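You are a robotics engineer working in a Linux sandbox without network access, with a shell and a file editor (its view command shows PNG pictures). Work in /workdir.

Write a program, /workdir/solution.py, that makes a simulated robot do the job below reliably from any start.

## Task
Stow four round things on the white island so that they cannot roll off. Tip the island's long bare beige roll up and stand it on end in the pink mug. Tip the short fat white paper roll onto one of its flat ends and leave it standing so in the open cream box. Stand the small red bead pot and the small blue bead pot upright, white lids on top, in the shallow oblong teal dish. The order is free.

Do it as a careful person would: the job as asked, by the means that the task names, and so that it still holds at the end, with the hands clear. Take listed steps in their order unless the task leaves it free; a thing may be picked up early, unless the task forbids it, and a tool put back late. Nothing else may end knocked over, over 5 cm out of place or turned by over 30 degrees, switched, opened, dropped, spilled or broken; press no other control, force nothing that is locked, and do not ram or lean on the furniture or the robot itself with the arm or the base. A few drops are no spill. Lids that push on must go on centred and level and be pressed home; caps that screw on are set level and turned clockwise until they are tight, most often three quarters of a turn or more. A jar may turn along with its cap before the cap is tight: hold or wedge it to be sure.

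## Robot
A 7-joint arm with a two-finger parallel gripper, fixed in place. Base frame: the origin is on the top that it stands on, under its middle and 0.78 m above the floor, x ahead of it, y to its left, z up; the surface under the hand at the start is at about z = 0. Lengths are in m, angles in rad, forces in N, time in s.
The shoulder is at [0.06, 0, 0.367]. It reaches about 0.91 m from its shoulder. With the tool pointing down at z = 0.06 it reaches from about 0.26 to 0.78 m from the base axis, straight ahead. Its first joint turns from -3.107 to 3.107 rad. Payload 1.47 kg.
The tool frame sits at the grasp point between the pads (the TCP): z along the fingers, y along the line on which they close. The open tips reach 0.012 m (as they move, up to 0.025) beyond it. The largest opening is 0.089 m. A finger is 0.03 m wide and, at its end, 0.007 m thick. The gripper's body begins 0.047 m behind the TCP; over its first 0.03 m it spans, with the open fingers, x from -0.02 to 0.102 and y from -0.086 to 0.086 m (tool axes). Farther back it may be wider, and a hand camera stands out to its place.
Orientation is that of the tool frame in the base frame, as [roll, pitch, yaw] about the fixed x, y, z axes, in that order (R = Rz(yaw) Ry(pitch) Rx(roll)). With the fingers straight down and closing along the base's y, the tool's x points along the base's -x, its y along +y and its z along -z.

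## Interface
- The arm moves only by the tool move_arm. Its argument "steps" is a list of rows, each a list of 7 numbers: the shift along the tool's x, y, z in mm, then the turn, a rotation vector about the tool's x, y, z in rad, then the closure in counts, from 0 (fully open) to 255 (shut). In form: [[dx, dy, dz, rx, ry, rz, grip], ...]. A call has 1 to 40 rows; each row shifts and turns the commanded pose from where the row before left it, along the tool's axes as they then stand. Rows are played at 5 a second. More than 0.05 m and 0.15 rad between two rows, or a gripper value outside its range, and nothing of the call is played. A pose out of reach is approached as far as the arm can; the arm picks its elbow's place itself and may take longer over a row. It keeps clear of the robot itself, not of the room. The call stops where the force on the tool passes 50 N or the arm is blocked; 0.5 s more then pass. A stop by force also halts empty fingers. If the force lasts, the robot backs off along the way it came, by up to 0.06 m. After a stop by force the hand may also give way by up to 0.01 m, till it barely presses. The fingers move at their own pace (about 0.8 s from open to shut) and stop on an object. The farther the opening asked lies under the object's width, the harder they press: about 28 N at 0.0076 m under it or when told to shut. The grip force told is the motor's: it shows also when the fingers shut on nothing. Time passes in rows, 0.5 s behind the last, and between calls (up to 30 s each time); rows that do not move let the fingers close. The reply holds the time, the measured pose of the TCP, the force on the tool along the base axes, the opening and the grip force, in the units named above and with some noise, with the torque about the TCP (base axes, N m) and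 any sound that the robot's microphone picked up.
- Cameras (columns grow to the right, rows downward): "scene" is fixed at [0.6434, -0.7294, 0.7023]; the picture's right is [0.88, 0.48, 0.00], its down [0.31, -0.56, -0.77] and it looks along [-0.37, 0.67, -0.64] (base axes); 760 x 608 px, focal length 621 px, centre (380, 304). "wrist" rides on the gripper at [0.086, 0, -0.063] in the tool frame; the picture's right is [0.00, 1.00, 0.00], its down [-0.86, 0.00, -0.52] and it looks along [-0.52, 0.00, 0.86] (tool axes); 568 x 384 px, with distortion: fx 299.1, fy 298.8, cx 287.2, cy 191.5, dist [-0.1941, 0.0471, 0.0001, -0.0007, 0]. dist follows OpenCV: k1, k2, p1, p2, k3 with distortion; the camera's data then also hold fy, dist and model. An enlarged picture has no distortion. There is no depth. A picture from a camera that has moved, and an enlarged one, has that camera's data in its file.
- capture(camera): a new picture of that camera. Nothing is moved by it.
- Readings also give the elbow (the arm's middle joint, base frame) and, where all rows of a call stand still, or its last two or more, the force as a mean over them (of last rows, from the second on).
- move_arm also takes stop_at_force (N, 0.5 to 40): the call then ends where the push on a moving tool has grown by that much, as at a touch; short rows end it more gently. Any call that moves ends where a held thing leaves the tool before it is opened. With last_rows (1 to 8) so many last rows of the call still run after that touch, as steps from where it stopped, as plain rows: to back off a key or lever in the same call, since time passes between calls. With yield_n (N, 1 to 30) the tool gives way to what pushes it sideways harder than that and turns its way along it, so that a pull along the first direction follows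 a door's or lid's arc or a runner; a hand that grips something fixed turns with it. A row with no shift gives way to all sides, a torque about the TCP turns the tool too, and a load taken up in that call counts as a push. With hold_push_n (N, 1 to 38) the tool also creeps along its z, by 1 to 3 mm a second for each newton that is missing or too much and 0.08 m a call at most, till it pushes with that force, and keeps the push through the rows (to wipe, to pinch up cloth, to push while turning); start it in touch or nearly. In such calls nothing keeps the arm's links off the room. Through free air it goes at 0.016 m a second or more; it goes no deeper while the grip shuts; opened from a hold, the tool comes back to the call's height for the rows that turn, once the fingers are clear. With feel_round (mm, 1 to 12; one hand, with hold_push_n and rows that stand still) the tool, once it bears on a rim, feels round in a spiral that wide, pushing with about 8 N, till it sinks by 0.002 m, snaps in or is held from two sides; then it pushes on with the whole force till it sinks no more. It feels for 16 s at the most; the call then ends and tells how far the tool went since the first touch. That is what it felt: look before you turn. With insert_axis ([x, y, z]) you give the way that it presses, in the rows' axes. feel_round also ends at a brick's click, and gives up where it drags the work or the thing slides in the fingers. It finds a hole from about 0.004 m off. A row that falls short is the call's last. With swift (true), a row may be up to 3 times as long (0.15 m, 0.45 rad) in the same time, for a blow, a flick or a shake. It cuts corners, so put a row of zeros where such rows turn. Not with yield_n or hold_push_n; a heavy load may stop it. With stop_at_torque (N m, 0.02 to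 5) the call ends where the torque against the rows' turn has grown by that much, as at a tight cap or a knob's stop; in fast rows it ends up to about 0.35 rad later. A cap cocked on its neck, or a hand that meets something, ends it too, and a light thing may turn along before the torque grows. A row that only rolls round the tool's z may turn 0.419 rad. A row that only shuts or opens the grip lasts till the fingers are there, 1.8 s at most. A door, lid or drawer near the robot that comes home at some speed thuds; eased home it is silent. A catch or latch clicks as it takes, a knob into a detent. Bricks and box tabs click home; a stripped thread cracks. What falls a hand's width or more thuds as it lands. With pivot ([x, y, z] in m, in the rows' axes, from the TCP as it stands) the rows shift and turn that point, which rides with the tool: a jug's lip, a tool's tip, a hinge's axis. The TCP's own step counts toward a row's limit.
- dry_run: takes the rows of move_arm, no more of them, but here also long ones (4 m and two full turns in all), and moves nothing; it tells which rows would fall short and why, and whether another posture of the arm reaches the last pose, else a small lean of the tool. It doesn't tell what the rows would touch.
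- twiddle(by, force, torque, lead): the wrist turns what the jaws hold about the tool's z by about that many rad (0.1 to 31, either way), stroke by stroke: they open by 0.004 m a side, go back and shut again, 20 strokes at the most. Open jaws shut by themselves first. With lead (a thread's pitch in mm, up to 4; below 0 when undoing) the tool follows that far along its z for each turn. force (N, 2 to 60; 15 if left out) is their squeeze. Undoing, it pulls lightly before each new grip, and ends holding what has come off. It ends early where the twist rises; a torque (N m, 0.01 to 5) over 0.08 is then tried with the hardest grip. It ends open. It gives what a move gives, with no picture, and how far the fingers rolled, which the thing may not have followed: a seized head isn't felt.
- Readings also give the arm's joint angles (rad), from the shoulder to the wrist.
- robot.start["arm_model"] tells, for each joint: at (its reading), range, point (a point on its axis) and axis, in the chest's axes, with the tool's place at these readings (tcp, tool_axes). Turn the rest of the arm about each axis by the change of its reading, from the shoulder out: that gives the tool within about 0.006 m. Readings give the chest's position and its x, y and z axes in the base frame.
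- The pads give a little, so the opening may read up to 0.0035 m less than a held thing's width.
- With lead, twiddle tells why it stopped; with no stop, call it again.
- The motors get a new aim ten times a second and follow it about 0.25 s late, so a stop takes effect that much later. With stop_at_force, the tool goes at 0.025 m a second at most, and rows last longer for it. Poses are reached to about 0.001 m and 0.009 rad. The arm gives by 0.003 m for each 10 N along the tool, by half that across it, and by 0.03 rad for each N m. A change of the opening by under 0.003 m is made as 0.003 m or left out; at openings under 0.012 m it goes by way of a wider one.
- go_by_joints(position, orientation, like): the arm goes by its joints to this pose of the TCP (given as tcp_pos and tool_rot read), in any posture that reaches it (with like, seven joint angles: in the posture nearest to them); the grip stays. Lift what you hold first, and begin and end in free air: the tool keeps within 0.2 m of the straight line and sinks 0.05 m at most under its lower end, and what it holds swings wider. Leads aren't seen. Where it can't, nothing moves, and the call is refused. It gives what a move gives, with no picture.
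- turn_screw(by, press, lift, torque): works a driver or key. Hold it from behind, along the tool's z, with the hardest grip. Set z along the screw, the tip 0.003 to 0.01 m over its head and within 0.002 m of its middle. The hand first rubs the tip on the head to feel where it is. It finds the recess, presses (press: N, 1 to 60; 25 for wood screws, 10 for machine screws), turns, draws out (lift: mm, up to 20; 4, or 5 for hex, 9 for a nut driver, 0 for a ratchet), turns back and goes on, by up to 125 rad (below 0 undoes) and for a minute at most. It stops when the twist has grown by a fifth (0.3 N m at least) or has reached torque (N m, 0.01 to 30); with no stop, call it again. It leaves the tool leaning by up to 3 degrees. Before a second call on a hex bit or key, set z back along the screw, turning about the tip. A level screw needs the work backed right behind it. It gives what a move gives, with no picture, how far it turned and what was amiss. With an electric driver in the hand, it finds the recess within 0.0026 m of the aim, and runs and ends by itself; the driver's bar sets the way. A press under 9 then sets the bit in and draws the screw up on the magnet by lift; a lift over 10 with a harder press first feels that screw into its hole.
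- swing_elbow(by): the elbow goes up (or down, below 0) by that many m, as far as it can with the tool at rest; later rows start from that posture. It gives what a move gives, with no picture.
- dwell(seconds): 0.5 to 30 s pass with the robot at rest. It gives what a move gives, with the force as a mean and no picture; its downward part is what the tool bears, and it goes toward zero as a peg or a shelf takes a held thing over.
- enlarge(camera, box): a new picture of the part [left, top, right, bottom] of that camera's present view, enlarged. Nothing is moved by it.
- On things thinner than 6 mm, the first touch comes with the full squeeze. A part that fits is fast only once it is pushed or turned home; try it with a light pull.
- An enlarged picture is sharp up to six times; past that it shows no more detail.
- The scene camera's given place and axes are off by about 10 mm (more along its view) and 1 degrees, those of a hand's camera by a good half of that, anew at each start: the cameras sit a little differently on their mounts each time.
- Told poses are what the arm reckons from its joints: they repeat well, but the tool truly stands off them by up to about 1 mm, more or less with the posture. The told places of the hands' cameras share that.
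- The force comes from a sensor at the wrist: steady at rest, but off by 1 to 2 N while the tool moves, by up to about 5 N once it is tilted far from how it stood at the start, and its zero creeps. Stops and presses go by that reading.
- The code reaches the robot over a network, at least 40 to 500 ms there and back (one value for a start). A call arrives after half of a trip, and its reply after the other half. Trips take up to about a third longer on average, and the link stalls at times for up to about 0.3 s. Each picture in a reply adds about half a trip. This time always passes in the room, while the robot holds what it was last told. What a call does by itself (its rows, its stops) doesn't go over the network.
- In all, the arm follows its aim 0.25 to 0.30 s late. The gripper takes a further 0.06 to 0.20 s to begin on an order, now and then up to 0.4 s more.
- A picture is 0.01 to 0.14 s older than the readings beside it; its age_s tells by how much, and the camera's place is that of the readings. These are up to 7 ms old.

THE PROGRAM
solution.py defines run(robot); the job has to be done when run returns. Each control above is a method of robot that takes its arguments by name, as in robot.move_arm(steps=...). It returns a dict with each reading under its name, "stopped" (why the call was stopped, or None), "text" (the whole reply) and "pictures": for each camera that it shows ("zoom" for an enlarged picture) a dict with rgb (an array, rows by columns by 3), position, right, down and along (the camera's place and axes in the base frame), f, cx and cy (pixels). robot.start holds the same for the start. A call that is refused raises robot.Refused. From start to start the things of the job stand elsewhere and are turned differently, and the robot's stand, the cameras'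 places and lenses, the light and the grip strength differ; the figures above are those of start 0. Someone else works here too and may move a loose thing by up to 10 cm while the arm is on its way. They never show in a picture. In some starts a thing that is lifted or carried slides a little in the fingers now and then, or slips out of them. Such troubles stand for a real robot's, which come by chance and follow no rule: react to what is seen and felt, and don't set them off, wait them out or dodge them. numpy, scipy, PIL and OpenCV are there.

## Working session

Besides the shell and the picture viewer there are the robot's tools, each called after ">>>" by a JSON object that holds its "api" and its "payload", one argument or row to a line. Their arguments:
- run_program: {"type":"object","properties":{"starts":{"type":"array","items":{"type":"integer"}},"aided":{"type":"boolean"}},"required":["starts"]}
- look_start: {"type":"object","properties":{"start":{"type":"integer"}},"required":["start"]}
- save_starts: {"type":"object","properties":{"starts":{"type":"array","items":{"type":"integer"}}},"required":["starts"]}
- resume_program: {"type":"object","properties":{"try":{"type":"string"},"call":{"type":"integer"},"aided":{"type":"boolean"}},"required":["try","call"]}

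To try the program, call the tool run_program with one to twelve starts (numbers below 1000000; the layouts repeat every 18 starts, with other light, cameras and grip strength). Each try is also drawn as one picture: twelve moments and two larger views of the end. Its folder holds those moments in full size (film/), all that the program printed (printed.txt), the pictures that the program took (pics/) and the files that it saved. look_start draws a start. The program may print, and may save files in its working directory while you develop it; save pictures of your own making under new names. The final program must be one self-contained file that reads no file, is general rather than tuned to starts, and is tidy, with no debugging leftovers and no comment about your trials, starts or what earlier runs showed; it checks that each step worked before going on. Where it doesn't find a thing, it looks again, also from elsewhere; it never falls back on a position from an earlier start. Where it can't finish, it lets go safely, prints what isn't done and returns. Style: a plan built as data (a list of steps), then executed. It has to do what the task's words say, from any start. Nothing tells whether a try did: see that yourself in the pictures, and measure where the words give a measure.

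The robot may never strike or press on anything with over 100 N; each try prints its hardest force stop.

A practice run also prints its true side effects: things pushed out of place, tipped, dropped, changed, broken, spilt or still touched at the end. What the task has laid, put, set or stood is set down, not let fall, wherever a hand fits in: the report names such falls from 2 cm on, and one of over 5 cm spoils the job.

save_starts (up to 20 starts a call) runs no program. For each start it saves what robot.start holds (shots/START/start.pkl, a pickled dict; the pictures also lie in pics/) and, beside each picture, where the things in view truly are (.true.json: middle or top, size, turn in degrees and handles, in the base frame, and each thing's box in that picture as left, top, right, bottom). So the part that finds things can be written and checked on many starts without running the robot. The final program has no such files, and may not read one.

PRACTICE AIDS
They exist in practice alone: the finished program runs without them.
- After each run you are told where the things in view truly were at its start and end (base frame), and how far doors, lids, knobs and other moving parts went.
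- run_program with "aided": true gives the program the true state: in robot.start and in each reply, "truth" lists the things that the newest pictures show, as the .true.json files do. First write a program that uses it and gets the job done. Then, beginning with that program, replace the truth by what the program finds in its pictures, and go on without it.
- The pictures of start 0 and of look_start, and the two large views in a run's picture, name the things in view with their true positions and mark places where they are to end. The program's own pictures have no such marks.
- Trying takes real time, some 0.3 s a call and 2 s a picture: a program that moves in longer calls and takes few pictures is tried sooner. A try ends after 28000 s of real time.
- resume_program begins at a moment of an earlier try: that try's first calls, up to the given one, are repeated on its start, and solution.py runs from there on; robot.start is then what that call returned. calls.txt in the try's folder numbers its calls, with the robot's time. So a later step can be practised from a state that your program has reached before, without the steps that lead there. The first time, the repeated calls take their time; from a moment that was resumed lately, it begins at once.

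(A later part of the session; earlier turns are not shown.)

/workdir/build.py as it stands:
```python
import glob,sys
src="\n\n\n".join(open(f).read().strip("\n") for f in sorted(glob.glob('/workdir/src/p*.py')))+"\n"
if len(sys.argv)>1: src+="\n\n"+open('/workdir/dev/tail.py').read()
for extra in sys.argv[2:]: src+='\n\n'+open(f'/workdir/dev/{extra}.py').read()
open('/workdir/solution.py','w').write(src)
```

```bash
cd /workdir && ls && ls runs | tail -30 && cat dev/lg.sh && dev/lg.sh 024_start68 "plan blue" "carry_out blue" | head -80
```

```text
build.py
dev
pics
runs
shots
solution.py
src
start0
tools_sheet.py
016_start36
016_start40
016_start41
016_start48
017_start41
018_start41
019_start29
020_start29
021_start37
021_start42
021_start45
021_start49
022_start56
022_start57
022_start61
022_start62
022_start64
022_start65
023_start54
023_start55
023_start58
023_start59
023_start60
023_start63
024_start66
024_start67
024_start68
024_start69
024_start70
024_start71
#!/bin/sh
# lg.sh RUN FROM TO
grep -v " pic \|go_by\|find " /workdir/runs/$1/log.txt | sed -n "/$2/,/$3/p" | sed 's/ cpu *[0-9]* */ /; s/move_arm/mv/; s/{} //; s/stop_at_force/saf/; s/\(\.[0-9][0-9][0-9]\)[0-9]*/\1/g' | cut -c1-${4:-170}
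 106.4 plan blue pot
      take cost 0.1 tcp [0.714, -0.199, 0.056] z[0.15, -0.09, -0.98] hold [-0.003, 0.0, 0.024] z[0.17, 0.0, -0.98]
      leave cost 0.1 tcp [0.746, -0.011, 0.06] z[0.17, -0.0, -0.98] hold [-0.003, 0.0, 0.024] z[0.17, 0.0, -0.98]
 106.4 mv 1 tcp [0.684, -0.014, 0.148] F [-0.3, -0.1, -0.3] gap 0.063   
 113.2 recheck blue pot True d[1, 1, 0] a0.0 fit 0.49 w0.6 -> fit 0.62 w0.6
 113.2 mv 1 tcp [0.701, -0.19, 0.144] F [-0.6, -0.2, -0.5] gap 0.063   
 115.1 mv 18 {'saf': 5} tcp [0.712, -0.196, 0.08] F [-0.6, -0.3, -0.2] gap 0.063 stopped in row 16: FORCE  
 118.9 mv 1 tcp [0.711, -0.197, 0.08] F [-0.6, 0.0, -0.4] gap 0.063   
 120.6 mv 18 {'saf': 8} tcp [0.697, -0.188, 0.169] F [-0.6, -0.4, -0.4] gap 0.063   
 124.9 recheck blue pot True d[51, 22, 0] a0.0 fit 0.02 w0.9 -> fit 0.43 w0.9
PRINT blue pot: the hand has met something on its way in
 124.9 plan blue pot
      take cost 0.3 tcp [0.765, -0.177, 0.048] z[0.31, -0.14, -0.94] hold [-0.004, 0.0, 0.015] z[0.34, 0.0, -0.94]
      leave cost 0.2 tcp [0.745, -0.011, 0.052] z[0.34, -0.0, -0.94] hold [-0.004, 0.0, 0.015] z[0.34, 0.0, -0.94]
 124.9 mv 1 tcp [0.698, -0.188, 0.169] F [-0.4, -0.4, -0.2] gap 0.063   
 130.4 recheck blue pot True d[1, 0, 0] a0.0 fit 0.40 w0.9 -> fit 0.46 w0.9
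 130.4 mv 1 tcp [0.737, -0.164, 0.132] F [-0.5, 0.0, -0.8] gap 0.063   
 132.4 mv 19 {'saf': 5} tcp [0.766, -0.176, 0.048] F [-0.9, 0.0, -0.1] gap 0.063   
 136.9 mv 1 tcp [0.766, -0.176, 0.049] F [-0.8, 0.1, -0.3] gap 0.035   
 139.0 mv 2 tcp [0.765, -0.177, 0.063] F [-0.7, 0.0, -1.3] gap 0.035   
 140.1 mv 2 tcp [0.766, -0.177, 0.077] F [-0.8, -0.5, -1.5] gap 0.035   
 141.2 mv 7 tcp [0.766, -0.175, 0.127] F [-0.8, -0.2, -1.5] gap 0.035   
 143.3 best_near blue pot d[-1, 0, -1] a0.0 fit 0.40 w0.3 -> 0.444 [0.767, -0.176, 0.109] z[0.0, -0.0, 1.0]
 146.2 best_near blue pot d[2, 0, 3] a0.2 fit 0.41 w0.3 -> 0.489 [0.747, -0.011, 0.104] z[0.0, -0.0, 1.0]
 146.2 recheck dish True d[1, 1, 0] a0.0 fit 0.85 w0.9 -> fit 0.87 w0.9
 146.2 mv 1 tcp [0.746, -0.01, 0.118] F [-0.7, 0.0, -1.4] gap 0.035   
 148.6 mv 11 {'saf': 4} tcp [0.745, -0.01, 0.064] F [-1.0, 0.0, -1.3] gap 0.035   
 151.5 mv 37 {'saf': 3} tcp [0.746, -0.011, 0.054] F [-0.9, 0.1, -0.3] gap 0.035 stopped in row 15: FORCE  
 155.1 best_near blue pot d[0, 0, 0] a0.0 fit 0.32 w0.4 -> 0.321 [0.747, -0.011, 0.036] z[-0.0, 0.01, 1.0]
 155.1 rests blue pot True dz 1.5
 155.1 mv 1 tcp [0.746, -0.011, 0.054] F [-1.1, 0.4, -0.9] gap 0.054   
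 157.8 mv 18 {'saf': 8} tcp [0.714, -0.01, 0.138] F [-0.7, 0.2, -0.5] gap 0.054   
 162.2 best_near blue pot d[-2, 1, 4] a3.5 fit 0.50 w0.5 -> 0.891 [0.746, -0.01, 0.04] z[0.06, -0.0, 1.0]
 162.2 carry_out blue pot stowed=True
```

```bash
cd /workdir && python3 build.py && wc -l solution.py && sed -n 1,420p solution.py
```

```text
1921 solution.py
"""Stows four round things: the long roll in the mug, the paper roll in the box, two bead pots in the dish.

The things are found by fitting their shapes to the pictures of both cameras, which also calibrates the
cameras. Whatever else stands on the island is carved out of the same pictures as a height map. Each step
of PLAN is then planned against that model, carried out, and checked in new pictures.
Lengths are in m and angles in rad; a pose is a 4 x 4 matrix in the base frame.
"""
from copy import copy
from dataclasses import dataclass, replace
from functools import cache, cached_property

import cv2
import numpy as np
from scipy import ndimage
from scipy.optimize import least_squares
from scipy.spatial.transform import Rotation

# ---------------------------------------------------------------------------------------------- the job

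PLAN = [
    {"thing": "red pot", "into": "dish"},
    {"thing": "blue pot", "into": "dish"},
    {"thing": "paper roll", "into": "box"},
    {"thing": "long roll", "into": "mug"},
]


@dataclass(frozen=True)
class Prism:
    """A rounded rectangle, drawn out along its own z from low to high."""
    half_x: float
    half_y: float
    corner: float
    low: float
    high: float
    shift_x: float = 0.0

    def distance(self, points):
        x = np.abs(points[..., 0] - self.shift_x) - self.half_x + self.corner
        y = np.abs(points[..., 1]) - self.half_y + self.corner
        side = np.hypot(np.maximum(x, 0), np.maximum(y, 0)) + np.minimum(np.maximum(x, y), 0) - self.corner
        end = np.maximum(self.low - points[..., 2], points[..., 2] - self.high)
        return np.hypot(np.maximum(side, 0), np.maximum(end, 0)) + np.minimum(np.maximum(side, end), 0)

    @cache
    def outline(self, count):
        """Evenly spaced points round the rectangle, anticlockwise, and their outward normals."""
        angles = (np.arange(360) + 0.5) * np.pi / 180
        normals = np.column_stack([np.cos(angles), np.sin(angles)])
        points = np.sign(normals) * [self.half_x - self.corner, self.half_y - self.corner] + self.corner * normals
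        gone = np.cumsum(norm(points - np.roll(points, 1, axis=0)))
        at = (np.arange(count) + 0.5) * gone[-1] / count
        points, normals = (np.column_stack([np.interp(at, gone, c, period=gone[-1]) for c in v.T])
                           for v in (points, normals))
        return points + [self.shift_x, 0], normals


def cylinder(radius, low, high):
    return Prism(radius, radius, radius, low, high)


@dataclass(frozen=True)
class Part:
    """A part of a thing as a camera sees it: the colours of its side and ends (None where they don't show)."""
    shape: Prism
    side: str = None
    bottom: str = None
    top: str = None
    edged: bool = True


@dataclass(frozen=True)
class Kind:
    """A thing's shape about its own middle, with z along the axis that is upright when it is stowed.
    A turn about z by period leaves it as it was; a period of 0 means that any turn does."""
    body: Prism
    parts: tuple
    period: float = 0.0
    hollow: Prism = None
    handle: Prism = None
    has_lid: bool = False

    @property
    def reach(self):
        return float(np.linalg.norm([self.body.half_x, self.body.half_y, self.body.high]))

    @property
    def colours(self):
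        return {colour for part in self.parts for colour in (part.side, part.bottom, part.top) if colour}

    @property
    def search_step(self):
        return float(np.clip(0.15 * self.reach, 0.008, 0.014))

    def distance(self, points):
        d = self.body.distance(points)
        if self.handle:
            d = np.minimum(d, self.handle.distance(points))
        return np.maximum(d, -self.hollow.distance(points)) if self.hollow else d


def plain(body, colour, *details, **options):
    return Kind(body, (Part(body, colour, colour, colour), *details), **options)


def bead_pot(colour):
    parts = (Part(cylinder(0.0163, -0.031, 0.021), colour, colour),
             Part(cylinder(0.0173, 0.021, 0.032), "grey", top="grey"))
    return Kind(cylinder(0.018, -0.032, 0.032), parts, has_lid=True)


def mug():
    parts = (Part(cylinder(0.037, -0.0475, 0.0475), "pink", top="grey"),
             Part(Prism(0.005, 0.005, 0.005, -0.010, 0.028, 0.069), "pink", top="pink", edged=False))
    return Kind(cylinder(0.039, -0.0475, 0.0475), parts, 2 * np.pi, cylinder(0.034, -0.0405, 1),
                Prism(0.021, 0.009, 0.004, -0.03, 0.04, 0.057))


KINDS = {
    "dish": plain(Prism(0.085, 0.065, 0.012, -0.0125, 0.0125), "teal", period=np.pi,
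                  hollow=Prism(0.080, 0.060, 0.008, -0.0085, 1)),
    "mug": mug(),
    "box": plain(Prism(0.055, 0.055, 0.003, -0.0225, 0.0225), "beige", period=np.pi / 2,
                 hollow=Prism(0.052, 0.052, 0.001, -0.0195, 1)),
    "red pot": bead_pot("red"),
    "blue pot": bead_pot("blue"),
    "long roll": plain(cylinder(0.021, -0.135, 0.135), "beige",
                       *(Part(cylinder(0.018, z - 0.002, z + 0.002), "dark", edged=False) for z in (-0.112, 0.112))),
    "paper roll": plain(cylinder(0.033, -0.040, 0.040), "white",
                        Part(cylinder(0.005, -0.040, 0.040), bottom="dark", top="dark", edged=False)),
}


class Trouble(Exception):
    """A part of a step did not work."""


class Impasse(Trouble):
    """A step cannot be done as things stand."""


# ---------------------------------------------------------------------------------------------- geometry

EAST, NORTH, UP = np.eye(3)


def dot(a, b):
    return np.einsum("...i,...i->...", a, b)


def norm(v):
    return np.sqrt(dot(v, v))


def unit(v):
    return v / np.maximum(norm(v), 1e-12)[..., None]


def turned(v, axis, angle):
    """Turns v about an axis that is square to it."""
    angle = np.asarray(angle)[..., None]
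    return np.cos(angle) * v + np.sin(angle) * np.cross(axis, v)


def angle_about(axis, a, b):
    return np.arctan2(dot(np.cross(a, b), axis), dot(a, b))


def wrapped(angle):
    return (angle + np.pi) % (2 * np.pi) - np.pi


def pose_of(origin, x, z):
    """The pose(s) with this origin and z axis, and an x axis as near to x as can be."""
    origin, x, z = np.broadcast_arrays(np.asarray(origin, float), x, z)
    z = unit(z)
    y = unit(np.cross(z, x))
    pose = np.zeros(origin.shape[:-1] + (4, 4))
    pose[..., :3, :] = np.stack([np.cross(y, z), y, z, origin], axis=-1)
    pose[..., 3, 3] = 1
    return pose


def shifted(pose, by):
    by = np.asarray(by, float)
    out = np.broadcast_to(pose, np.broadcast_shapes(pose.shape[:-2], by.shape[:-1]) + (4, 4)).copy()
    out[..., :3, 3] += by
    return out


def carried(pose, points):
    """Points given in a pose's axes, in the axes that the pose is given in."""
    return points @ np.swapaxes(pose[..., :3, :3], -1, -2) + pose[..., None, :3, 3]


def turn_between(a, b):
    """The rotation vector, in the base axes, that takes pose a's axes to pose b's."""
    return Rotation.from_matrix(b[..., :3, :3] @ np.swapaxes(a[..., :3, :3], -1, -2)).as_rotvec()


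def roll_pitch_yaw(pose):
    yaw = np.arctan2(pose[1, 0], pose[0, 0])
    rest = Rotation.from_rotvec(-yaw * UP).as_matrix() @ pose[:3, :3]
    return [float(np.arctan2(-rest[1, 2], rest[1, 1])), float(np.arctan2(-rest[2, 0], rest[0, 0])), float(yaw)]


def grid_of(*ranges):
    """All combinations of the given values, as one flat array for each range."""
    return [g.ravel() for g in np.meshgrid(*ranges, indexing="ij")]


# ---------------------------------------------------------------------------------------------- the robot's body

OPEN_GAP = 0.0888
PAD_HALF_WIDTH, PAD_LENGTH = 0.015, 0.039
HAND_CAMERA = np.array([0.086, 0, -0.063])

# Capsules round the links: link, two end points and a radius. A link's axes are its own joint's axis, the
# next joint's axis and their cross product; its origin is the next joint's point.
LINK_CAPSULES = [
    (0, (-0.22, 0, 0), (0, 0, 0), 0.052),
    (0, (0, 0, 0), (0, 0.06, 0), 0.055),
    (1, (0.075, -0.293, 0), (0.075, -0.21, 0), 0.055),
    (1, (0.075, -0.21, 0), (0, -0.16, 0), 0.052),
    (1, (0, -0.16, 0), (0, -0.08, 0), 0.050),
    (2, (-0.08, 0, 0.052), (0, 0.02, 0), 0.055),
    (2, (0, 0.02, 0), (0, -0.065, 0), 0.052),
    (3, (-0.07, -0.343, 0.078), (-0.07, -0.25, 0), 0.048),
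    (3, (-0.07, -0.25, 0), (0, -0.245, 0), 0.048),
    (4, (-0.245, 0, 0), (-0.145, 0, 0), 0.046),
    (4, (-0.145, 0, 0), (-0.07, -0.048, 0), 0.038),
    (4, (-0.07, -0.048, 0), (0, -0.045, 0), 0.038),
    (4, (0, -0.045, 0), (0, 0.03, 0), 0.044),
    (5, (0.015, -0.097, 0.076), (0, -0.1, 0), 0.046),
    (5, (0.01, -0.075, 0.06), (0, -0.05, 0.02), 0.035),
    (5, (0, -0.1, 0), (0, -0.02, 0), 0.042),
]

# The robot's stand: plate, foot and pole, each with the place of its middle.
STAND = [
    (Prism(0.142, 0.172, 0.002, 0.066, 0.102), (0, 0.04, 0)),
    (cylinder(0.125, 0, 0.07), (0, 0, 0)),
    (cylinder(0.047, 0.1, 0.125), (-0.1, 0.17, 0)),
    (cylinder(0.030, 0.1, 2.0), (-0.1, 0.17, 0)),
]


def balls_at(radius, xs, ys, zs):
    x, y, z = grid_of(xs, ys, zs)
    return np.column_stack([x, y, z, np.full(len(x), radius)])


def balls_along(radius, a, b, spacing):
    count = int(np.ceil(norm(np.subtract(a, b)) / spacing)) + 1
    return np.column_stack([np.linspace(a, b, count), np.full(count, radius)])


# Balls (x, y, z, radius) that fill the gripper's body, the block on its back and the camera on its stalk.
PALM = np.vstack([
    balls_at(0.012, [-0.009, 0.019], np.linspace(-0.04, 0.04, 5), [-0.058]),
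    balls_at(0.029, [0.004], [-0.025, 0, 0.025], [-0.08]),
    balls_at(0.036, [0.002], [-0.018, 0.018], [-0.11]),
    balls_at(0.041, [0], [-0.012, 0.012], [-0.14, -0.165]),
    balls_at(0.014, [-0.045], [-0.007, 0.007], [-0.09, -0.11]),
    balls_at(0.021, [0.0925], [0], [-0.082]),
    balls_along(0.008, (0.07, 0, -0.097), (0.045, 0, -0.114), 0.016),
])


def tip_reach(gap):
    """How far the finger tips stand beyond the TCP at this opening."""
    return np.sqrt(0.055 ** 2 - (gap / 2 - 0.009) ** 2) - 0.0301


def finger_balls(gap):
    inner, tip = gap / 2, tip_reach(gap)
    pivot = np.array([0, inner + 0.0115, tip - 0.045])
    knuckle = np.array([0, np.interp(gap, [0, 0.042, OPEN_GAP], [0.047, 0.065, 0.080]),
                        np.interp(gap, [0, 0.042, OPEN_GAP], [-0.044, -0.049, -0.068])])
    one = np.vstack([
        balls_at(0.0035, [-0.0125, 0, 0.0125], [inner + 0.0035], tip - np.linspace(0.003, 0.0355, 4)),
        balls_at(0.005, [-0.004, 0.004], [inner + 0.009], tip - np.array([0.013, 0.024, 0.035])),
        balls_at(0.008, [-0.007, 0.007], [pivot[1]], [pivot[2]]),
        np.column_stack([np.linspace(pivot, knuckle, 4)[1:], np.full(3, 0.008)]),
        balls_at(0.009, [0], [(knuckle[1] + 0.045) / 2], [(knuckle[2] - 0.085) / 2]),
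    ])
    return np.vstack([one, one * [1, -1, 1, 1]])


def hand_balls(gap):
    return np.vstack([finger_balls(gap), PALM])


def thing_balls(kind):
    """Balls that fill a round thing, in its own axes."""
    radius, half = kind.body.corner, kind.body.high
    around = np.linspace(0, 2 * np.pi, 12, endpoint=False)
    ring = (radius - 0.004) * np.column_stack([np.cos(around), np.sin(around)])
    rims = [np.column_stack([ring, np.full((12, 2), [end * (half - 0.004), 0.004])]) for end in (-1, 1)]
    return np.vstack([balls_along(radius, (0, 0, radius - half), (0, 0, half - radius), 0.016)] + rims)


def moved_balls(pose, balls):
    centres = carried(pose, balls[:, :3])
    return np.concatenate([centres, np.broadcast_to(balls[:, 3:], centres.shape[:-1] + (1,))], axis=-1)


def loaded_hand(kind, hold):
    """Balls that fill the hand and a thing that has the pose hold in the tool's axes."""
    return np.vstack([hand_balls(2 * kind.body.corner), moved_balls(hold, thing_balls(kind))])


class Arm:
    """The arm's kinematics. Neighbouring joint axes are square to each other, so each joint's angle is the
    angle between the axis before it and the axis after it."""

    def __init__(self, start):
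        model, chest = start["arm_model"], np.array(start["chest axes"])
        points = np.vstack([model["point"], model["tcp"]]) @ chest + start["chest position"]
        axes = unit(np.vstack([EAST, np.vstack([model["axis"], model["tool_axes"][0]]) @ chest]))
        self.low, self.high = np.array(model["range"]).T
        self.zero = np.array(model["at"]) - angle_about(axes[1:-1], axes[:-2], axes[2:])
        self.shoulder = points[0]
        frames = np.stack([axes[1:-1], axes[2:], np.cross(axes[1:-1], axes[2:])], axis=1)
        self.offsets = np.einsum("kij,kj->ki", frames, np.diff(points, axis=0))
        upper = self.offsets[1, 1] + self.offsets[2, 0] - 1j * self.offsets[2, 2]
        fore = self.offsets[3, 1] + self.offsets[4, 0] + 1j * self.offsets[3, 2]
        self.lengths, self.slants = np.abs([upper, fore]), np.angle([upper, fore])
        self.stretched = self.zero[3] + self.slants[0] - self.slants[1]
        chains = [(link, balls_along(r, a, b, r)) for link, a, b, r in LINK_CAPSULES]
        self.balls = np.vstack([balls for _, balls in chains])
        self.link = np.concatenate([np.full(len(balls), link) for link, balls in chains])

    def frames(self, q):
        """The origins (.., 7, 3) and axes (.., 7, 3, 3) of the links."""
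        q = np.asarray(q, float)
        before, own = (np.broadcast_to(v, q.shape[:-1] + (3,)) for v in (EAST, UP))
        point, origins, frames = self.shoulder, [], []
        for k in range(7):
            before, own = own, turned(before, own, q[..., k] - self.zero[k])
            frames.append(np.stack([before, own, np.cross(before, own)], axis=-2))
            point = point + self.offsets[k] @ frames[-1]
            origins.append(point)
        return np.stack(origins, axis=-2), np.stack(frames, axis=-3)

    def body(self, q):
        """The tool's pose and the balls round the links."""
        origins, frames = self.frames(q)
        centres = origins[..., self.link, :] + np.einsum("bi,...bij->...bj", self.balls[:, :3],
                                                         frames[..., self.link, :, :])
        radii = np.broadcast_to(self.balls[:, 3:], centres.shape[:-1] + (1,))
        tool = pose_of(origins[..., 6, :], frames[..., 6, 1, :], frames[..., 6, 0, :])
        return tool, np.concatenate([centres, radii], axis=-1)

    def leeway(self, q):
        """How far a posture is from the joints' ends and from the stretched elbow."""
        return np.minimum(np.minimum(q - self.low, self.high - q).min(axis=-1), q[..., 3] - self.stretched - 0.1)

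    def may_reach(self, poses):
        way = poses[..., :3, 3] - self.shoulder
        along = dot(way, poses[..., :3, 2])
        across = np.sqrt(np.maximum(dot(way, way) - along ** 2, 0))
        wrist = np.hypot(along - self.offsets[5, 1] - self.offsets[6, 0], across - abs(self.offsets[5, 2]))
        return wrist < self.lengths.sum() - 0.004

    def postures(self, poses, now):
        """Postures (n, m, 7) that reach each of n poses, with how awkward each is (inf where there is none)."""
        tool_x, a6, tcp = (poses[:, None, :3, k] for k in (0, 2, 3))
        a5 = turned(tool_x, a6, np.tile(np.linspace(-np.pi, np.pi, 60, endpoint=False), 2))
        side = np.repeat([1, -1], 60)
        wrist = tcp - (self.offsets[5, 1] + self.offsets[6, 0]) * a6 - self.offsets[5, 2] * np.cross(a5, a6)
        span, line = norm(wrist - self.shoulder), unit(wrist - self.shoulder)
        upper, fore = self.lengths
        with np.errstate(invalid="ignore", divide="ignore"):
            rise = np.arccos((span ** 2 + upper ** 2 - fore ** 2) / (2 * span * upper)) + self.slants[0]
            fall = np.arccos((span ** 2 + fore ** 2 - upper ** 2) / (2 * span * fore)) - self.slants[1]
            square = a5 - dot(a5, line)[..., None] * line
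            swivel = side * np.arccos(-dot(a5, line) / (np.tan(fall) * norm(square)))
        a3 = np.cross(line, turned(unit(square), line, swivel))
        a2, a4 = turned(line, a3, -rise), turned(line, a3, fall)
        a1 = unit(np.cross(UP, a2))
        families = []
        for a1 in (a1, -a1):
            axes = np.stack(np.broadcast_arrays(EAST, UP, a1, a2, a3, a4, a5, a6, tool_x), axis=-2)
            families.append(wrapped(self.zero + angle_about(axes[..., 1:-1, :], axes[..., :-2, :], axes[..., 2:, :])))
        q = np.concatenate(families, axis=1)
        leeway = self.leeway(q)
        sag = np.tile(np.maximum(0.7 + dot(turned(line, a3, np.pi / 2), UP), 0), 2)
        awkward = (1.5 * sag + 0.12 * norm(q - now) + 2 * np.maximum(0.4 - leeway, 0)
                   + 0.5 * np.maximum(np.abs(q[..., 2]) - 1.4, 0) + 0.3 * np.maximum(np.abs(q[..., 4]) - 1.8, 0))
        return q, np.where(leeway > 0.1, awkward, np.inf)

    def follow(self, q, start, end):
        """The postures (n, steps, 7) that the arm takes on straight ways from postures q at poses start to
        poses end, and whether it gets there with leeway."""
        count = max(2, int(np.ceil(norm(end[..., :3, 3] - start[..., :3, 3]).max() / 0.015)))
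        track, good = [q], np.ones(len(q), bool)
        for part in np.linspace(0, 1, count + 1)[1:]:
            aim = shifted(end, (1 - part) * (start[..., :3, 3] - end[..., :3, 3]))
            for _ in range(3):
                origins, frames = self.frames(q)
                tool = pose_of(origins[:, 6], frames[:, 6, 1], frames[:, 6, 0])
                error = np.hstack([aim[..., :3, 3] - origins[:, 6], turn_between(tool, aim)])
                points = np.concatenate([np.broadcast_to(self.shoulder, (len(q), 1, 3)), origins[:, :6]], axis=1)
                rates = np.concatenate([np.cross(frames[:, :, 0], origins[:, 6:] - points), frames[:, :, 0]], axis=2)
                gram = np.swapaxes(rates, 1, 2) @ rates + 1e-5 * np.eye(6)
                q = q + np.clip((rates @ np.linalg.solve(gram, error[..., None]))[..., 0], -0.3, 0.3)
            good &= (norm(error) < 0.002) & (self.leeway(q) > 0.07) & (np.abs(q - track[-1]).max(axis=1) < 0.3)
            track.append(q)
        return np.stack(track, axis=1), good

    def own_room(self, links, hand):
        """How far the arm's outer parts (balls of the links and of the hand) keep from its inner ones."""
        def between(a, b):
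            a, b = np.float32(a), np.float32(b)
            squares = (dot(a[..., :3], a[..., :3])[..., None] + dot(b[..., :3], b[..., :3])[..., None, :]
                       - 2 * a[..., :3] @ np.swapaxes(b[..., :3], -1, -2))
            return (np.sqrt(np.maximum(squares, 0)) - a[..., 3, None] - b[..., None, :, 3]).min(axis=(-1, -2))

        inner = links[..., self.link <= 1, :]
```

```bash
cd /workdir && sed -n 420,900p solution.py
```

```text
        inner = links[..., self.link <= 1, :]
        at_wrist = (self.link >= 4) & (self.balls[:, 0] > -0.1)
        wrist, forearm = links[..., at_wrist, :], links[..., (self.link >= 2) & ~at_wrist, :]
        return np.minimum.reduce([between(wrist, inner), between(hand, inner), between(hand, forearm) + 0.015])


# ---------------------------------------------------------------------------------------------- free space

CELL = 0.01
MAP_LOW, MAP_SHAPE = np.array([-0.7, -1.1, 0.0]), (195, 220, 46)
UNSEEN_NEAR, UNSEEN_FAR = 0.26, 0.45


class Space:
    """What the robot must keep clear of: the island's top, its own stand, the known things and the clutter."""

    def __init__(self, arm):
        self.arm = arm
        self.things, self.held = {}, None
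        self.set_clutter(np.full(MAP_SHAPE[:2], UNSEEN_NEAR))

    def set_clutter(self, heights):
        """Makes a grid of the distances to a map of heights."""
        levels = np.arange(MAP_SHAPE[2], dtype=np.float32)
        self.clutter = np.full(MAP_SHAPE, 99, np.float32)
        for level in range(MAP_SHAPE[2]):
            free = np.uint8((heights < level * CELL) | (heights == 0))
            beside, within = (cv2.distanceTransform(mask, cv2.DIST_L2, 5).clip(0, 99) for mask in (free, 1 - free))
            np.minimum(self.clutter, np.hypot(beside[..., None], np.maximum(levels - level, 0)), out=self.clutter)
            self.clutter[..., level] -= np.minimum(within, heights / CELL - level + 1) * (1 - free)
        self.clutter = CELL * (self.clutter - 0.5)

    def holding(self, name):
        """The same space as it is once a thing has been taken up."""
        other = copy(self)
        other.held = name
        return other

    def clutter_distance(self, points):
        cells = (points - MAP_LOW) / CELL
        above = np.maximum(points[..., 2] - (MAP_SHAPE[2] - 1) * CELL, 0)
        return ndimage.map_coordinates(self.clutter, np.moveaxis(cells, -1, 0), order=1, mode="nearest") + above

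    def room(self, balls, ignore=(), top=True, stand=True):
        """For each ball, how far it keeps from everything."""
        centres = balls[..., :3]
        d = self.clutter_distance(centres)
        if top:
            d = np.minimum(d, centres[..., 2])
        if stand:
            near = np.hypot(centres[..., 0], centres[..., 1] - 0.04) < 0.38
            d[near] = np.minimum.reduce([d[near]] + [p.distance(centres[near] - at) for p, at in STAND])
        for name, pose in self.things.items():
            if name not in ignore and name != self.held:
                near = norm(centres - pose[:3, 3]) < KINDS[name].reach + 0.13
                d[near] = np.minimum(d[near], KINDS[name].distance((centres[near] - pose[:3, 3]) @ pose[:3, :3]))
        return d - balls[..., 3]

    def least_room(self, poses, balls, **options):
        """For each of many poses, how far a body that fills these balls keeps from everything."""
        parts = np.array_split(poses, len(poses) // 1000 + 1)
        return np.concatenate([self.room(moved_balls(some, balls), **options).min(axis=-1) for some in parts])

    def arm_room(self, q, hand):
        """How far the links keep from everything, and the robot from itself; also the hand's balls at q."""
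        tool, links = self.arm.body(q)
        hand = moved_balls(tool, hand)
        outer = self.room(links[..., self.arm.link >= 1, :]).min(axis=-1)
        return np.minimum(outer, self.arm.own_room(links, hand)), hand

    def route(self, start, goal, hand, rng):
        """Postures between which the arm can go straight in its joints from start to goal, or None."""
        def rooms(corners, count):
            """The room at even steps along routes, and how far the hand goes in each step."""
            part = np.linspace(0, 1, count, endpoint=False)[:, None]
            q = corners[:, :-1, None] + part * np.diff(corners, axis=1)[:, :, None]
            q = np.concatenate([q.reshape(len(corners), -1, 7), corners[:, -1:]], axis=1)
            links, balls = self.arm_room(q, hand)
            strides = norm(np.diff(balls[..., :3], axis=1)).max(axis=-1)
            return np.minimum(links, self.room(balls).min(axis=-1)), strides

        def lack(corners, count, wanted):
            """How much room is missing along routes, of which less is asked near their ends; and their lengths."""
            room, strides = rooms(corners, count)
            gone = np.concatenate([np.zeros((len(corners), 1)), np.cumsum(strides, axis=1)], axis=1)
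            near_ends = np.minimum(room[:, :1] + 0.1 * gone, room[:, -1:] + 0.1 * (gone[:, -1:] - gone))
            return np.maximum(np.minimum(wanted, near_ends) - room - 0.002, 0), gone[:, -1]

        best = np.linspace(start, goal, 4)
        if not lack(best[None], 20, 0.035)[0].any():
            return best[[0, -1]]
        spread = 0.3 + 0.15 * np.abs(goal - start)
        for attempt in range(16):
            corners = np.repeat(best[None], 60, axis=0)
            jitter = rng.normal(size=(59, 2, 7)) + rng.normal(size=(59, 1, 7))
            corners[1:, 1:3] += jitter * spread * rng.uniform(0.05, 1, (59, 1, 1)) ** 2
            corners[:, 1:3] = np.clip(corners[:, 1:3], self.arm.low + 0.15, self.arm.high - 0.15)
            corners[:, 1:3, 3] = np.maximum(corners[:, 1:3, 3], self.arm.stretched + 0.2)
            short, length = lack(corners, 9, 0.045)
            turning = norm(np.diff(corners, axis=1)).sum(axis=1)
            best = corners[np.argmin(length + 0.1 * turning + 40 * short.max(axis=1) + 3 * short.sum(axis=1))]
            if attempt >= 2 and not lack(best[None], 30, 0.03 if attempt < 8 else 0.018)[0].any():
                return best
        return None


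# ---------------------------------------------------------------------------------------------- moving

class Driver:
    """Sends moves to the robot, and keeps its latest readings and the pose of what it holds."""

    def __init__(self, robot, space):
        self.robot, self.space, self.arm = robot, space, space.arm
        self.reading = robot.start
        self.closure, self.hold = 0, None
        self.rng = np.random.default_rng(0)

    @property
    def pose(self):
        x, _, z = Rotation.from_euler("xyz", self.reading["tool_rot"]).as_matrix().T
        return pose_of(self.reading["tcp_pos"], x, z)

    @property
    def joints(self):
        return np.array(self.reading["joint angles"])

    @property
    def gap(self):
        return self.reading["finger_gap"]

    @property
    def hand(self):
        return loaded_hand(KINDS[self.space.held], self.hold) if self.space.held else hand_balls(self.gap)

    def note(self, reading):
        """Takes in a reply of the robot. Tells why the move was stopped, if it was."""
        self.reading, name = reading, self.space.held
        if name:
            self.space.things[name] = self.pose @ self.hold
            if self.gap < 2 * KINDS[name].body.corner - 0.012:
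                self.space.held = None
                raise Trouble("it has slipped out of the fingers")
        return reading["stopped"]

    def carry(self, name, pose):
        """Takes note that a thing with about this pose is clamped between the pads."""
        hold = np.linalg.inv(self.pose) @ pose
        self.space.held, self.hold = name, pose_of(hold[:3, 3] * [1, 0, 1], NORTH, hold[:3, 2] * [1, 0, 1])
        self.note(self.reading)

    def grip(self, gap):
        """Sets the fingers' opening, which lets go of what they hold. An opening of 0 squeezes."""
        self.closure = int(np.clip(round(255 * (1 - gap / 0.0905)) - 2, 0, 255)) if gap > 0 else 255
        self.space.held = None
        self.note(self.robot.move_arm(steps=[[0, 0, 0, 0, 0, 0, self.closure]]))

    def slide(self, goal, stride=0.02, **options):
        """Goes straight to a pose. Tells why the move was stopped, if it was."""
        start = self.pose
        way = start[:3, :3].T @ (goal[:3, 3] - start[:3, 3])
        turn = start[:3, :3].T @ turn_between(start, goal)
        count = int(np.clip(np.ceil(max(norm(way) / stride, norm(turn) / 0.08)), 1, 40))
        shifts = Rotation.from_rotvec(-np.arange(count)[:, None] * turn / count).apply(way * 1000 / count)
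        steps = [[*shift.tolist(), *(turn / count).tolist(), self.closure] for shift in shifts]
        return self.note(self.robot.move_arm(steps=steps, **options))

    def hop(self, goal, longest):
        """Goes by the joints towards a posture, no farther than keeps the tool near a straight line.
        Tells whether that was all the way, and whether the arm took the posture asked for."""
        start = self.joints
        for part in (1, 0.75, 0.5, 0.35, 0.25, 0.15, 0.1):
            track = np.linspace(start, start + part * (goal - start), 9)
            tools = self.arm.body(track)[0]
            places = tools[:, :3, 3]
            bow = norm(places - np.linspace(places[0], places[-1], 9)).max()
            sink = places[[0, -1], 2].min() - places[:, 2].min()
            if np.abs(track[-1] - start).max() < longest and bow < 0.06 and sink < 0.02:
                break
        stopped = self.note(self.robot.go_by_joints(position=places[-1].tolist(), orientation=roll_pitch_yaw(tools[-1]),
                                                    like=track[-1].tolist()))
        if stopped:
            raise Trouble(stopped)
        return part == 1, np.abs(self.joints - track[-1]).max() < 0.2

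    def retreat(self):
        """Feels its way a little farther from things: up, or back along the fingers, or between the two."""
        start, back = self.pose, -self.pose[:3, 2]
        ends = shifted(start, 0.05 * unit(np.array([UP, UP + back, back + 0.1 * UP])))
        track, good = self.arm.follow(np.tile(self.joints, (3, 1)), start, ends)
        links, hand = self.space.arm_room(track[:, 1:], self.hand)
        room = np.minimum(links, self.space.room(hand).min(axis=-1)).mean(axis=1)
        if good.any():
            self.slide(ends[np.argmax(np.where(good, room, -np.inf))], 0.005, stop_at_force=6)

    def stands_at(self, posture):
        """Whether links and hand are where a posture has them. Joints that are in line may read differently."""
        tools, links = self.arm.body(np.array([self.joints, posture]))
        balls = np.concatenate([links, moved_balls(tools, PALM)], axis=1)
        return norm(balls[0] - balls[1]).max() < 0.025

    def travel(self, goal):
        if not self.reach(goal):
            raise Trouble("the arm finds no clear way")

    def reach(self, goal):
        """Goes to a posture along a clear route. Tells whether it got there."""
        for longest in (1.5, 1.0, 0.7, 0.5, 0.4):
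            corners = self.space.route(self.joints, goal, self.hand, self.rng)
            if corners is None:
                self.retreat()
                continue
            ahead, on_route = list(corners[1:]), True
            while ahead and on_route:
                try:
                    arrived, on_route = self.hop(ahead[0], longest)
                except self.robot.Refused:
                    break
                if arrived and on_route:
                    ahead.pop(0)
            if not ahead or self.stands_at(goal):
                return True
        return False


# ---------------------------------------------------------------------------------------------- pictures

# Hue and its leeway in degrees, and the least and the most saturation, once the picture is white-balanced.
COLOURS = {
    "teal": (179, 8, 0.22, 0.75),
    "pink": (-14, 7, 0.17, 0.43),
    "beige": (44, 13, 0.09, 0.27),
    "red": (-2, 8, 0.33, 0.90),
    "blue": (-143, 10, 0.28, 0.75),
    "white": (0, 999, -1, 0.07),
    "grey": (0, 999, -1, 0.20),
}
FAR = 9.0  # the depth of a pixel that shows nothing known


def blurred(image, sigma):
    return cv2.GaussianBlur(image, (0, 0), sigma)


def disc(radius):
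    return cv2.getStructuringElement(cv2.MORPH_ELLIPSE, (2 * radius + 1,) * 2)


def ramp(value, middle, width):
    return np.clip(0.5 + (value - middle) / width, 0, 1)


def white_balance(rgb):
    """The gains that take the colour cast out of a picture."""
    pixels = rgb[::3, ::3].reshape(-1, 3).astype(np.float32)
    pixels = pixels[(pixels.max(axis=1) < 250) & (pixels.min(axis=1) > 60)]
    tints, cast = np.log(pixels / pixels.mean(axis=1, keepdims=True)), np.zeros(3)
    for leeway in (0.18, 0.08, 0.04, 0.03):
        alike = tints[np.abs(tints - cast).max(axis=1) < leeway]
        cast = np.median(alike, axis=0) if len(alike) > 100 else cast
    return np.exp(-cast).astype(np.float32)


def edge_field(image, floor):
    """Each pixel's edge as a vector at twice the angle of its normal, of length 1 on a clear edge's ridge."""
    smooth = blurred(image, 1.0)
    dx, dy = (cv2.Sobel(smooth, cv2.CV_32F, *way, scale=1 / 8) for way in ((1, 0), (0, 1)))
    xx, yy, xy = dot(dx, dx), dot(dy, dy), dot(dx, dy)
    slope = np.sqrt(xx + yy) + 1e-3
    noise = np.percentile(slope[::3, ::3][smooth[::3, ::3].max(axis=-1) < 245], 25)
    shading = cv2.morphologyEx(blurred(slope, 0.8), cv2.MORPH_OPEN, np.ones((7, 7), np.uint8))
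    ridge = np.maximum(slope - shading, 0) ** 2
    clear = ridge / (cv2.dilate(ridge, np.ones((3, 3), np.uint8)) + 4 * noise ** 2 + floor)
    return np.dstack([xx - yy, 2 * xy]) * (clear / slope ** 2)[..., None]


@cache
def skin_balls(shape, spacing):
    """Balls that cover a shape's surface."""
    body = getattr(shape, "body", shape)
    wide = max(body.half_x, body.half_y) + (0.04 if getattr(shape, "handle", None) else 0) + spacing
    across = np.arange(-wide, wide, spacing)
    points = np.column_stack(grid_of(across, across, np.arange(body.low, min(body.high, 0.9) + spacing, spacing)))
    points = points[np.abs(shape.distance(points) + 0.25 * spacing) < 0.55 * spacing]
    return np.column_stack([points, np.full(len(points), 0.75 * spacing)])


class Picture:
    """One picture with its camera, and with the balls that fill the robot as it stood at the time."""

    def __init__(self, camera, data, gains, robot_balls, corrections):
        self.camera, self.robot_balls, self.corrections = camera, robot_balls, corrections
        self.told = pose_of(data["position"], data["right"], data["along"])
        self.focal = np.array([data["f"], data.get("fy", data["f"])], np.float32)
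        self.centre = np.array([data["cx"], data["cy"]], np.float32)
        self.lens = np.array(data.get("dist", np.zeros(5)), np.float32)
        self.raw, self.gains, self.size = data["rgb"], gains, data["rgb"].shape[:2]

    @property
    def rgb(self):
        return self.raw * self.gains

    @property
    def pose(self):
        return self.told @ self.corrections[self.camera]

    def pixels(self, local):
        """Where points given in the camera's axes show: columns and rows."""
        depth = np.maximum(local[..., 2], 1e-3)
        x, y = local[..., 0] / depth, local[..., 1] / depth
        r2 = np.minimum(x * x + y * y, 2.4)
        scale = 1 + r2 * (self.lens[0] + r2 * (self.lens[1] + r2 * self.lens[4]))
        return x * scale * self.focal[0] + self.centre[0], y * scale * self.focal[1] + self.centre[1]

    def project(self, points):
        pose = self.pose.astype(points.dtype)
        local = (points - pose[:3, 3]) @ pose[:3, :3]
        return *self.pixels(local), local[..., 2]

    def shows(self, points):
        """Which points lie in the picture, and not behind the robot."""
        u, v, depth = self.project(points)
        return (self.read(self.robot_depths, u, v) > depth) & (depth > 0.03)

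    def ground_points(self):
        """Where each pixel's ray meets the level of the island's top."""
        v, u = np.indices(self.size, np.float32)
        camera = np.array([[self.focal[0], 0, self.centre[0]], [0, self.focal[1], self.centre[1]], [0, 0, 1]])
        rays = cv2.undistortPoints(np.dstack([u, v]).reshape(-1, 1, 2), camera, self.lens).reshape(*self.size, 2)
        rays = rays @ self.pose[:3, :2].T + self.pose[:3, 2]
        return self.pose[:3, 3] + rays * self.pose[2, 3] / np.maximum(-rays[..., 2:], 0.01)

    def bare_top(self):
        """Which pixels look like the island's bare top: grey, light and smooth."""
        value = blurred(self.rgb.mean(axis=-1), 0.8)
        grain = np.abs(value - cv2.medianBlur(np.clip(value, 0, 255).astype(np.uint8), 11))
        return (self.chroma[1] < 20) & (value > 0.35 * np.percentile(value, 80)) & (grain < 0.07 * value + 3)

    def read(self, image, u, v):
        """The values at these pixels of an image of this picture's size or of a halved one; zero outside it."""
        flat = np.zeros((2, u.size // 256 + 1, 256), np.float32)
        flat.reshape(2, -1)[:, :u.size] = u.ravel(), v.ravel()
        values = cv2.remap(image, *(flat / round(self.size[0] / len(image))), cv2.INTER_LINEAR)
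        return values.reshape((-1,) + image.shape[2:])[:u.size].reshape(u.shape + image.shape[2:])

    def depths(self, balls):
        """A depth image of some balls."""
        u, v, depth = self.project(balls[:, :3])
        radius = balls[:, 3] * self.focal[0] / np.maximum(depth, 0.02)
        across, down = np.abs(u - self.centre[0]) - radius, np.abs(v - self.centre[1]) - radius
        shows = (depth > 0.03) & (across < 500) & (down < 400)
        drawn = np.full(self.size, FAR, np.float32)
        order = np.flatnonzero(shows)[np.argsort(-depth[shows])]
        for (x, y, r), z in zip(np.rint([u, v, radius]).astype(int).T[order].tolist(), depth[order].tolist()):
            cv2.circle(drawn, (x, y), r, z, -1)
        return drawn

    @cached_property
    def robot_depths(self):
        stand = [skin_balls(prism, 0.016) + [*at, 0] for prism, at in STAND]
        return self.depths(np.vstack([self.robot_balls + [0, 0, 0, 0.005]] + stand))

    def colour(self, name):
        """How well each pixel fits a colour, from 0 to 1."""
        if name == "dark":
            return self.dark_spots / np.float32(255)
        hue, leeway, least, most = COLOURS[name]
        scale = np.arange(256, dtype=np.float32) / 256
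        by_hue = ramp(leeway - np.abs((360 * scale - hue + 180) % 360 - 180), 0, leeway)
        by_saturation = ramp(scale, least, 0.5 * abs(least)) * ramp(most - scale, 0, 0.06)
        return cv2.LUT(self.chroma[0], by_hue) * cv2.LUT(self.chroma[1], by_saturation)

    @property
    def tints(self):
        red, green, blue = cv2.split(self.rgb)
        return np.dstack([red - (green + blue) / 2, 0.866 * (green - blue)])

    @cached_property
    def chroma(self):
        """Each pixel's hue and saturation, in 256ths."""
        a, b = cv2.split(blurred(self.tints, 0.8))
        saturation = np.hypot(a, b) / (np.maximum.reduce(cv2.split(blurred(self.rgb, 0.8))) + 10)
        return np.rint([np.arctan2(b, a) * 128 / np.pi, np.minimum(256 * saturation, 255)]).astype(int).astype(np.uint8)

    @cached_property
    def dark_spots(self):
        value = blurred(self.rgb.mean(axis=-1), 0.6)
        around = cv2.morphologyEx(value, cv2.MORPH_CLOSE, np.ones((15, 15), np.uint8))
        return np.uint8(255 * ramp(1 - value / (around + 1), 0.16, 0.2))

    @cached_property
    def edges(self):
        return np.float16(edge_field(self.rgb, 0.5))

    @cached_property
    def coloured_edges(self):
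        return np.float16(0.4 * np.float32(self.edges) + 0.6 * edge_field(self.tints, 2.0))


# ---------------------------------------------------------------------------------------------- matching shapes

def edges_of(part):
    return "edges" if part.side in ("white", "grey") else "coloured_edges"


class Sight:
    """One picture made ready for matching one kind of thing, with the balls of what may hide that thing."""

    def __init__(self, picture, kind, others):
        self.picture, self.kind = picture, kind
        self.depths = np.minimum(picture.depths(others), picture.robot_depths)
        maps = {name: picture.colour(name) for name in kind.colours}
        maps |= {edges_of(part): np.float32(getattr(picture, edges_of(part))) for part in kind.parts if part.edged}
        odd = np.maximum(maps[kind.parts[0].side], 0.5 * (1 - picture.colour("grey")))
        maps["surroundings"] = np.where(self.depths < FAR, 0.9, 1 - odd)
        self.levels = [maps]

    def blurred_maps(self, sigma):
        """The maps to match with, halved till they are blurred by about so many pixels."""
        level = int(np.clip(round(np.log2(sigma / 0.7 + 1e-3)), 0, 5))
        while len(self.levels) <= level:
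            maps, gain = self.levels[-1], min(1.1 + 0.3 * len(self.levels), 2)
            self.levels.append({name: cv2.pyrDown(cv2.dilate(image, disc(1)) if name == "dark" else image)
                                * (gain if "edges" in name else 1) for name, image in maps.items()})
        return self.levels[level]

    def match(self, poses, blur, count):
        """For each pose, the sums of weights and of weighted matches (n, 2, 4) over what would show of the
        thing's edges, its own colour, its other colours and its surroundings; and the share that would show."""
        picture, own = self.picture, self.kind.parts[0].side
        frames = (np.linalg.inv(picture.pose) @ poses).astype(np.float32)
        eye = -np.einsum("nij,ni->nj", frames[:, :3, :3], frames[:, :3, 3])
        scale = picture.focal[0] / np.maximum(frames[:, 2, 3], 0.05)
        maps = self.blurred_maps(blur * np.median(scale))
        middle = picture.pixels(frames[:, None, :3, 3])
        sums, whole = np.zeros((len(poses), 2, 4)), np.zeros(len(poses))

        def located(points):
            local = carried(frames, points.astype(np.float32))
            u, v = picture.pixels(local)
            return u, v, (picture.read(self.depths, u, v) > local[..., 2] - 0.004) & (local[..., 2] > 0.03)

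        def add(slot, weights, values):
            sums[:, 0, slot] += weights.sum(axis=1)
            sums[:, 1, slot] += dot(weights, values)

        def add_edge(u, v, shows, du, dv, spacing, faces, bounds):
            length = np.hypot(du, dv) + 1e-6
            nu, nv, length = dv / length, -du / length, np.minimum(length, 1.2 * spacing * scale[:, None])
            field = picture.read(maps[edges_of(part)], u, v)
            add(0, length * faces * shows, field[..., 0] * (nu * nu - nv * nv) + field[..., 1] * 2 * nu * nv)
            whole[:] += (length * faces).sum(axis=1)
            out = np.sign(nu * (u - middle[0]) + nv * (v - middle[1])) * (2 + (0.004 + 1.5 * blur) * scale[:, None])
            add(3, length * bounds * shows, picture.read(maps["surroundings"], u + out * nu, v + out * nv))

        def add_face(colour, points, area, normals):
            u, v, shows = located(points)
            pixels = np.maximum(dot(unit(eye[:, None] - points), normals) - 0.25, 0) * area * scale[:, None] ** 2
            add(1 if colour == own else 2, shows * pixels, picture.read(maps[colour], u, v))

        for part in self.kind.parts:
            shape = part.shape
            ring, normals = shape.outline(count)
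            girth, height = norm(ring - np.roll(ring, 1, axis=0)).sum(), shape.high - shape.low
            facing = dot(eye[:, None, :2] - ring, normals) > 0
            levels = int(np.clip(count * height / girth, 2, count / 2))
            heights = shape.low + (np.arange(levels) + 0.5) * height / levels
            for z, sign, colour in ((shape.low, -1, part.bottom), (shape.high, 1, part.top)):
                if colour:
                    inner = np.vstack([(ring[k::2] - ring.mean(axis=0)) * s for k, s in ((0, 0.4), (1, 0.8))])
                    add_face(colour, np.column_stack([inner + ring.mean(axis=0), np.full(count, z)]),
                             3.5 * shape.half_x * shape.half_y / count, sign * UP)
                if part.edged and (colour or sign < 0):
                    u, v, shows = located(np.column_stack([ring, np.full(count, z)]))
                    du, dv = ((np.roll(c, -1, axis=1) - np.roll(c, 1, axis=1)) / 2 for c in (u, v))
                    open_end = (sign * (eye[:, 2:] - z) > 0) & bool(colour)
                    add_edge(u, v, shows, du, dv, girth / count, facing | open_end, facing != open_end)
            if part.side:
                rows = np.linspace(shape.low, shape.high, max(levels // 2, 2) + 2)[1:-1]
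                k, z = grid_of(np.arange(0, count, 2), rows)
                add_face(part.side, np.column_stack([ring[k], z]), girth * height / len(k),
                         np.column_stack([normals[k], 0 * z]))
```

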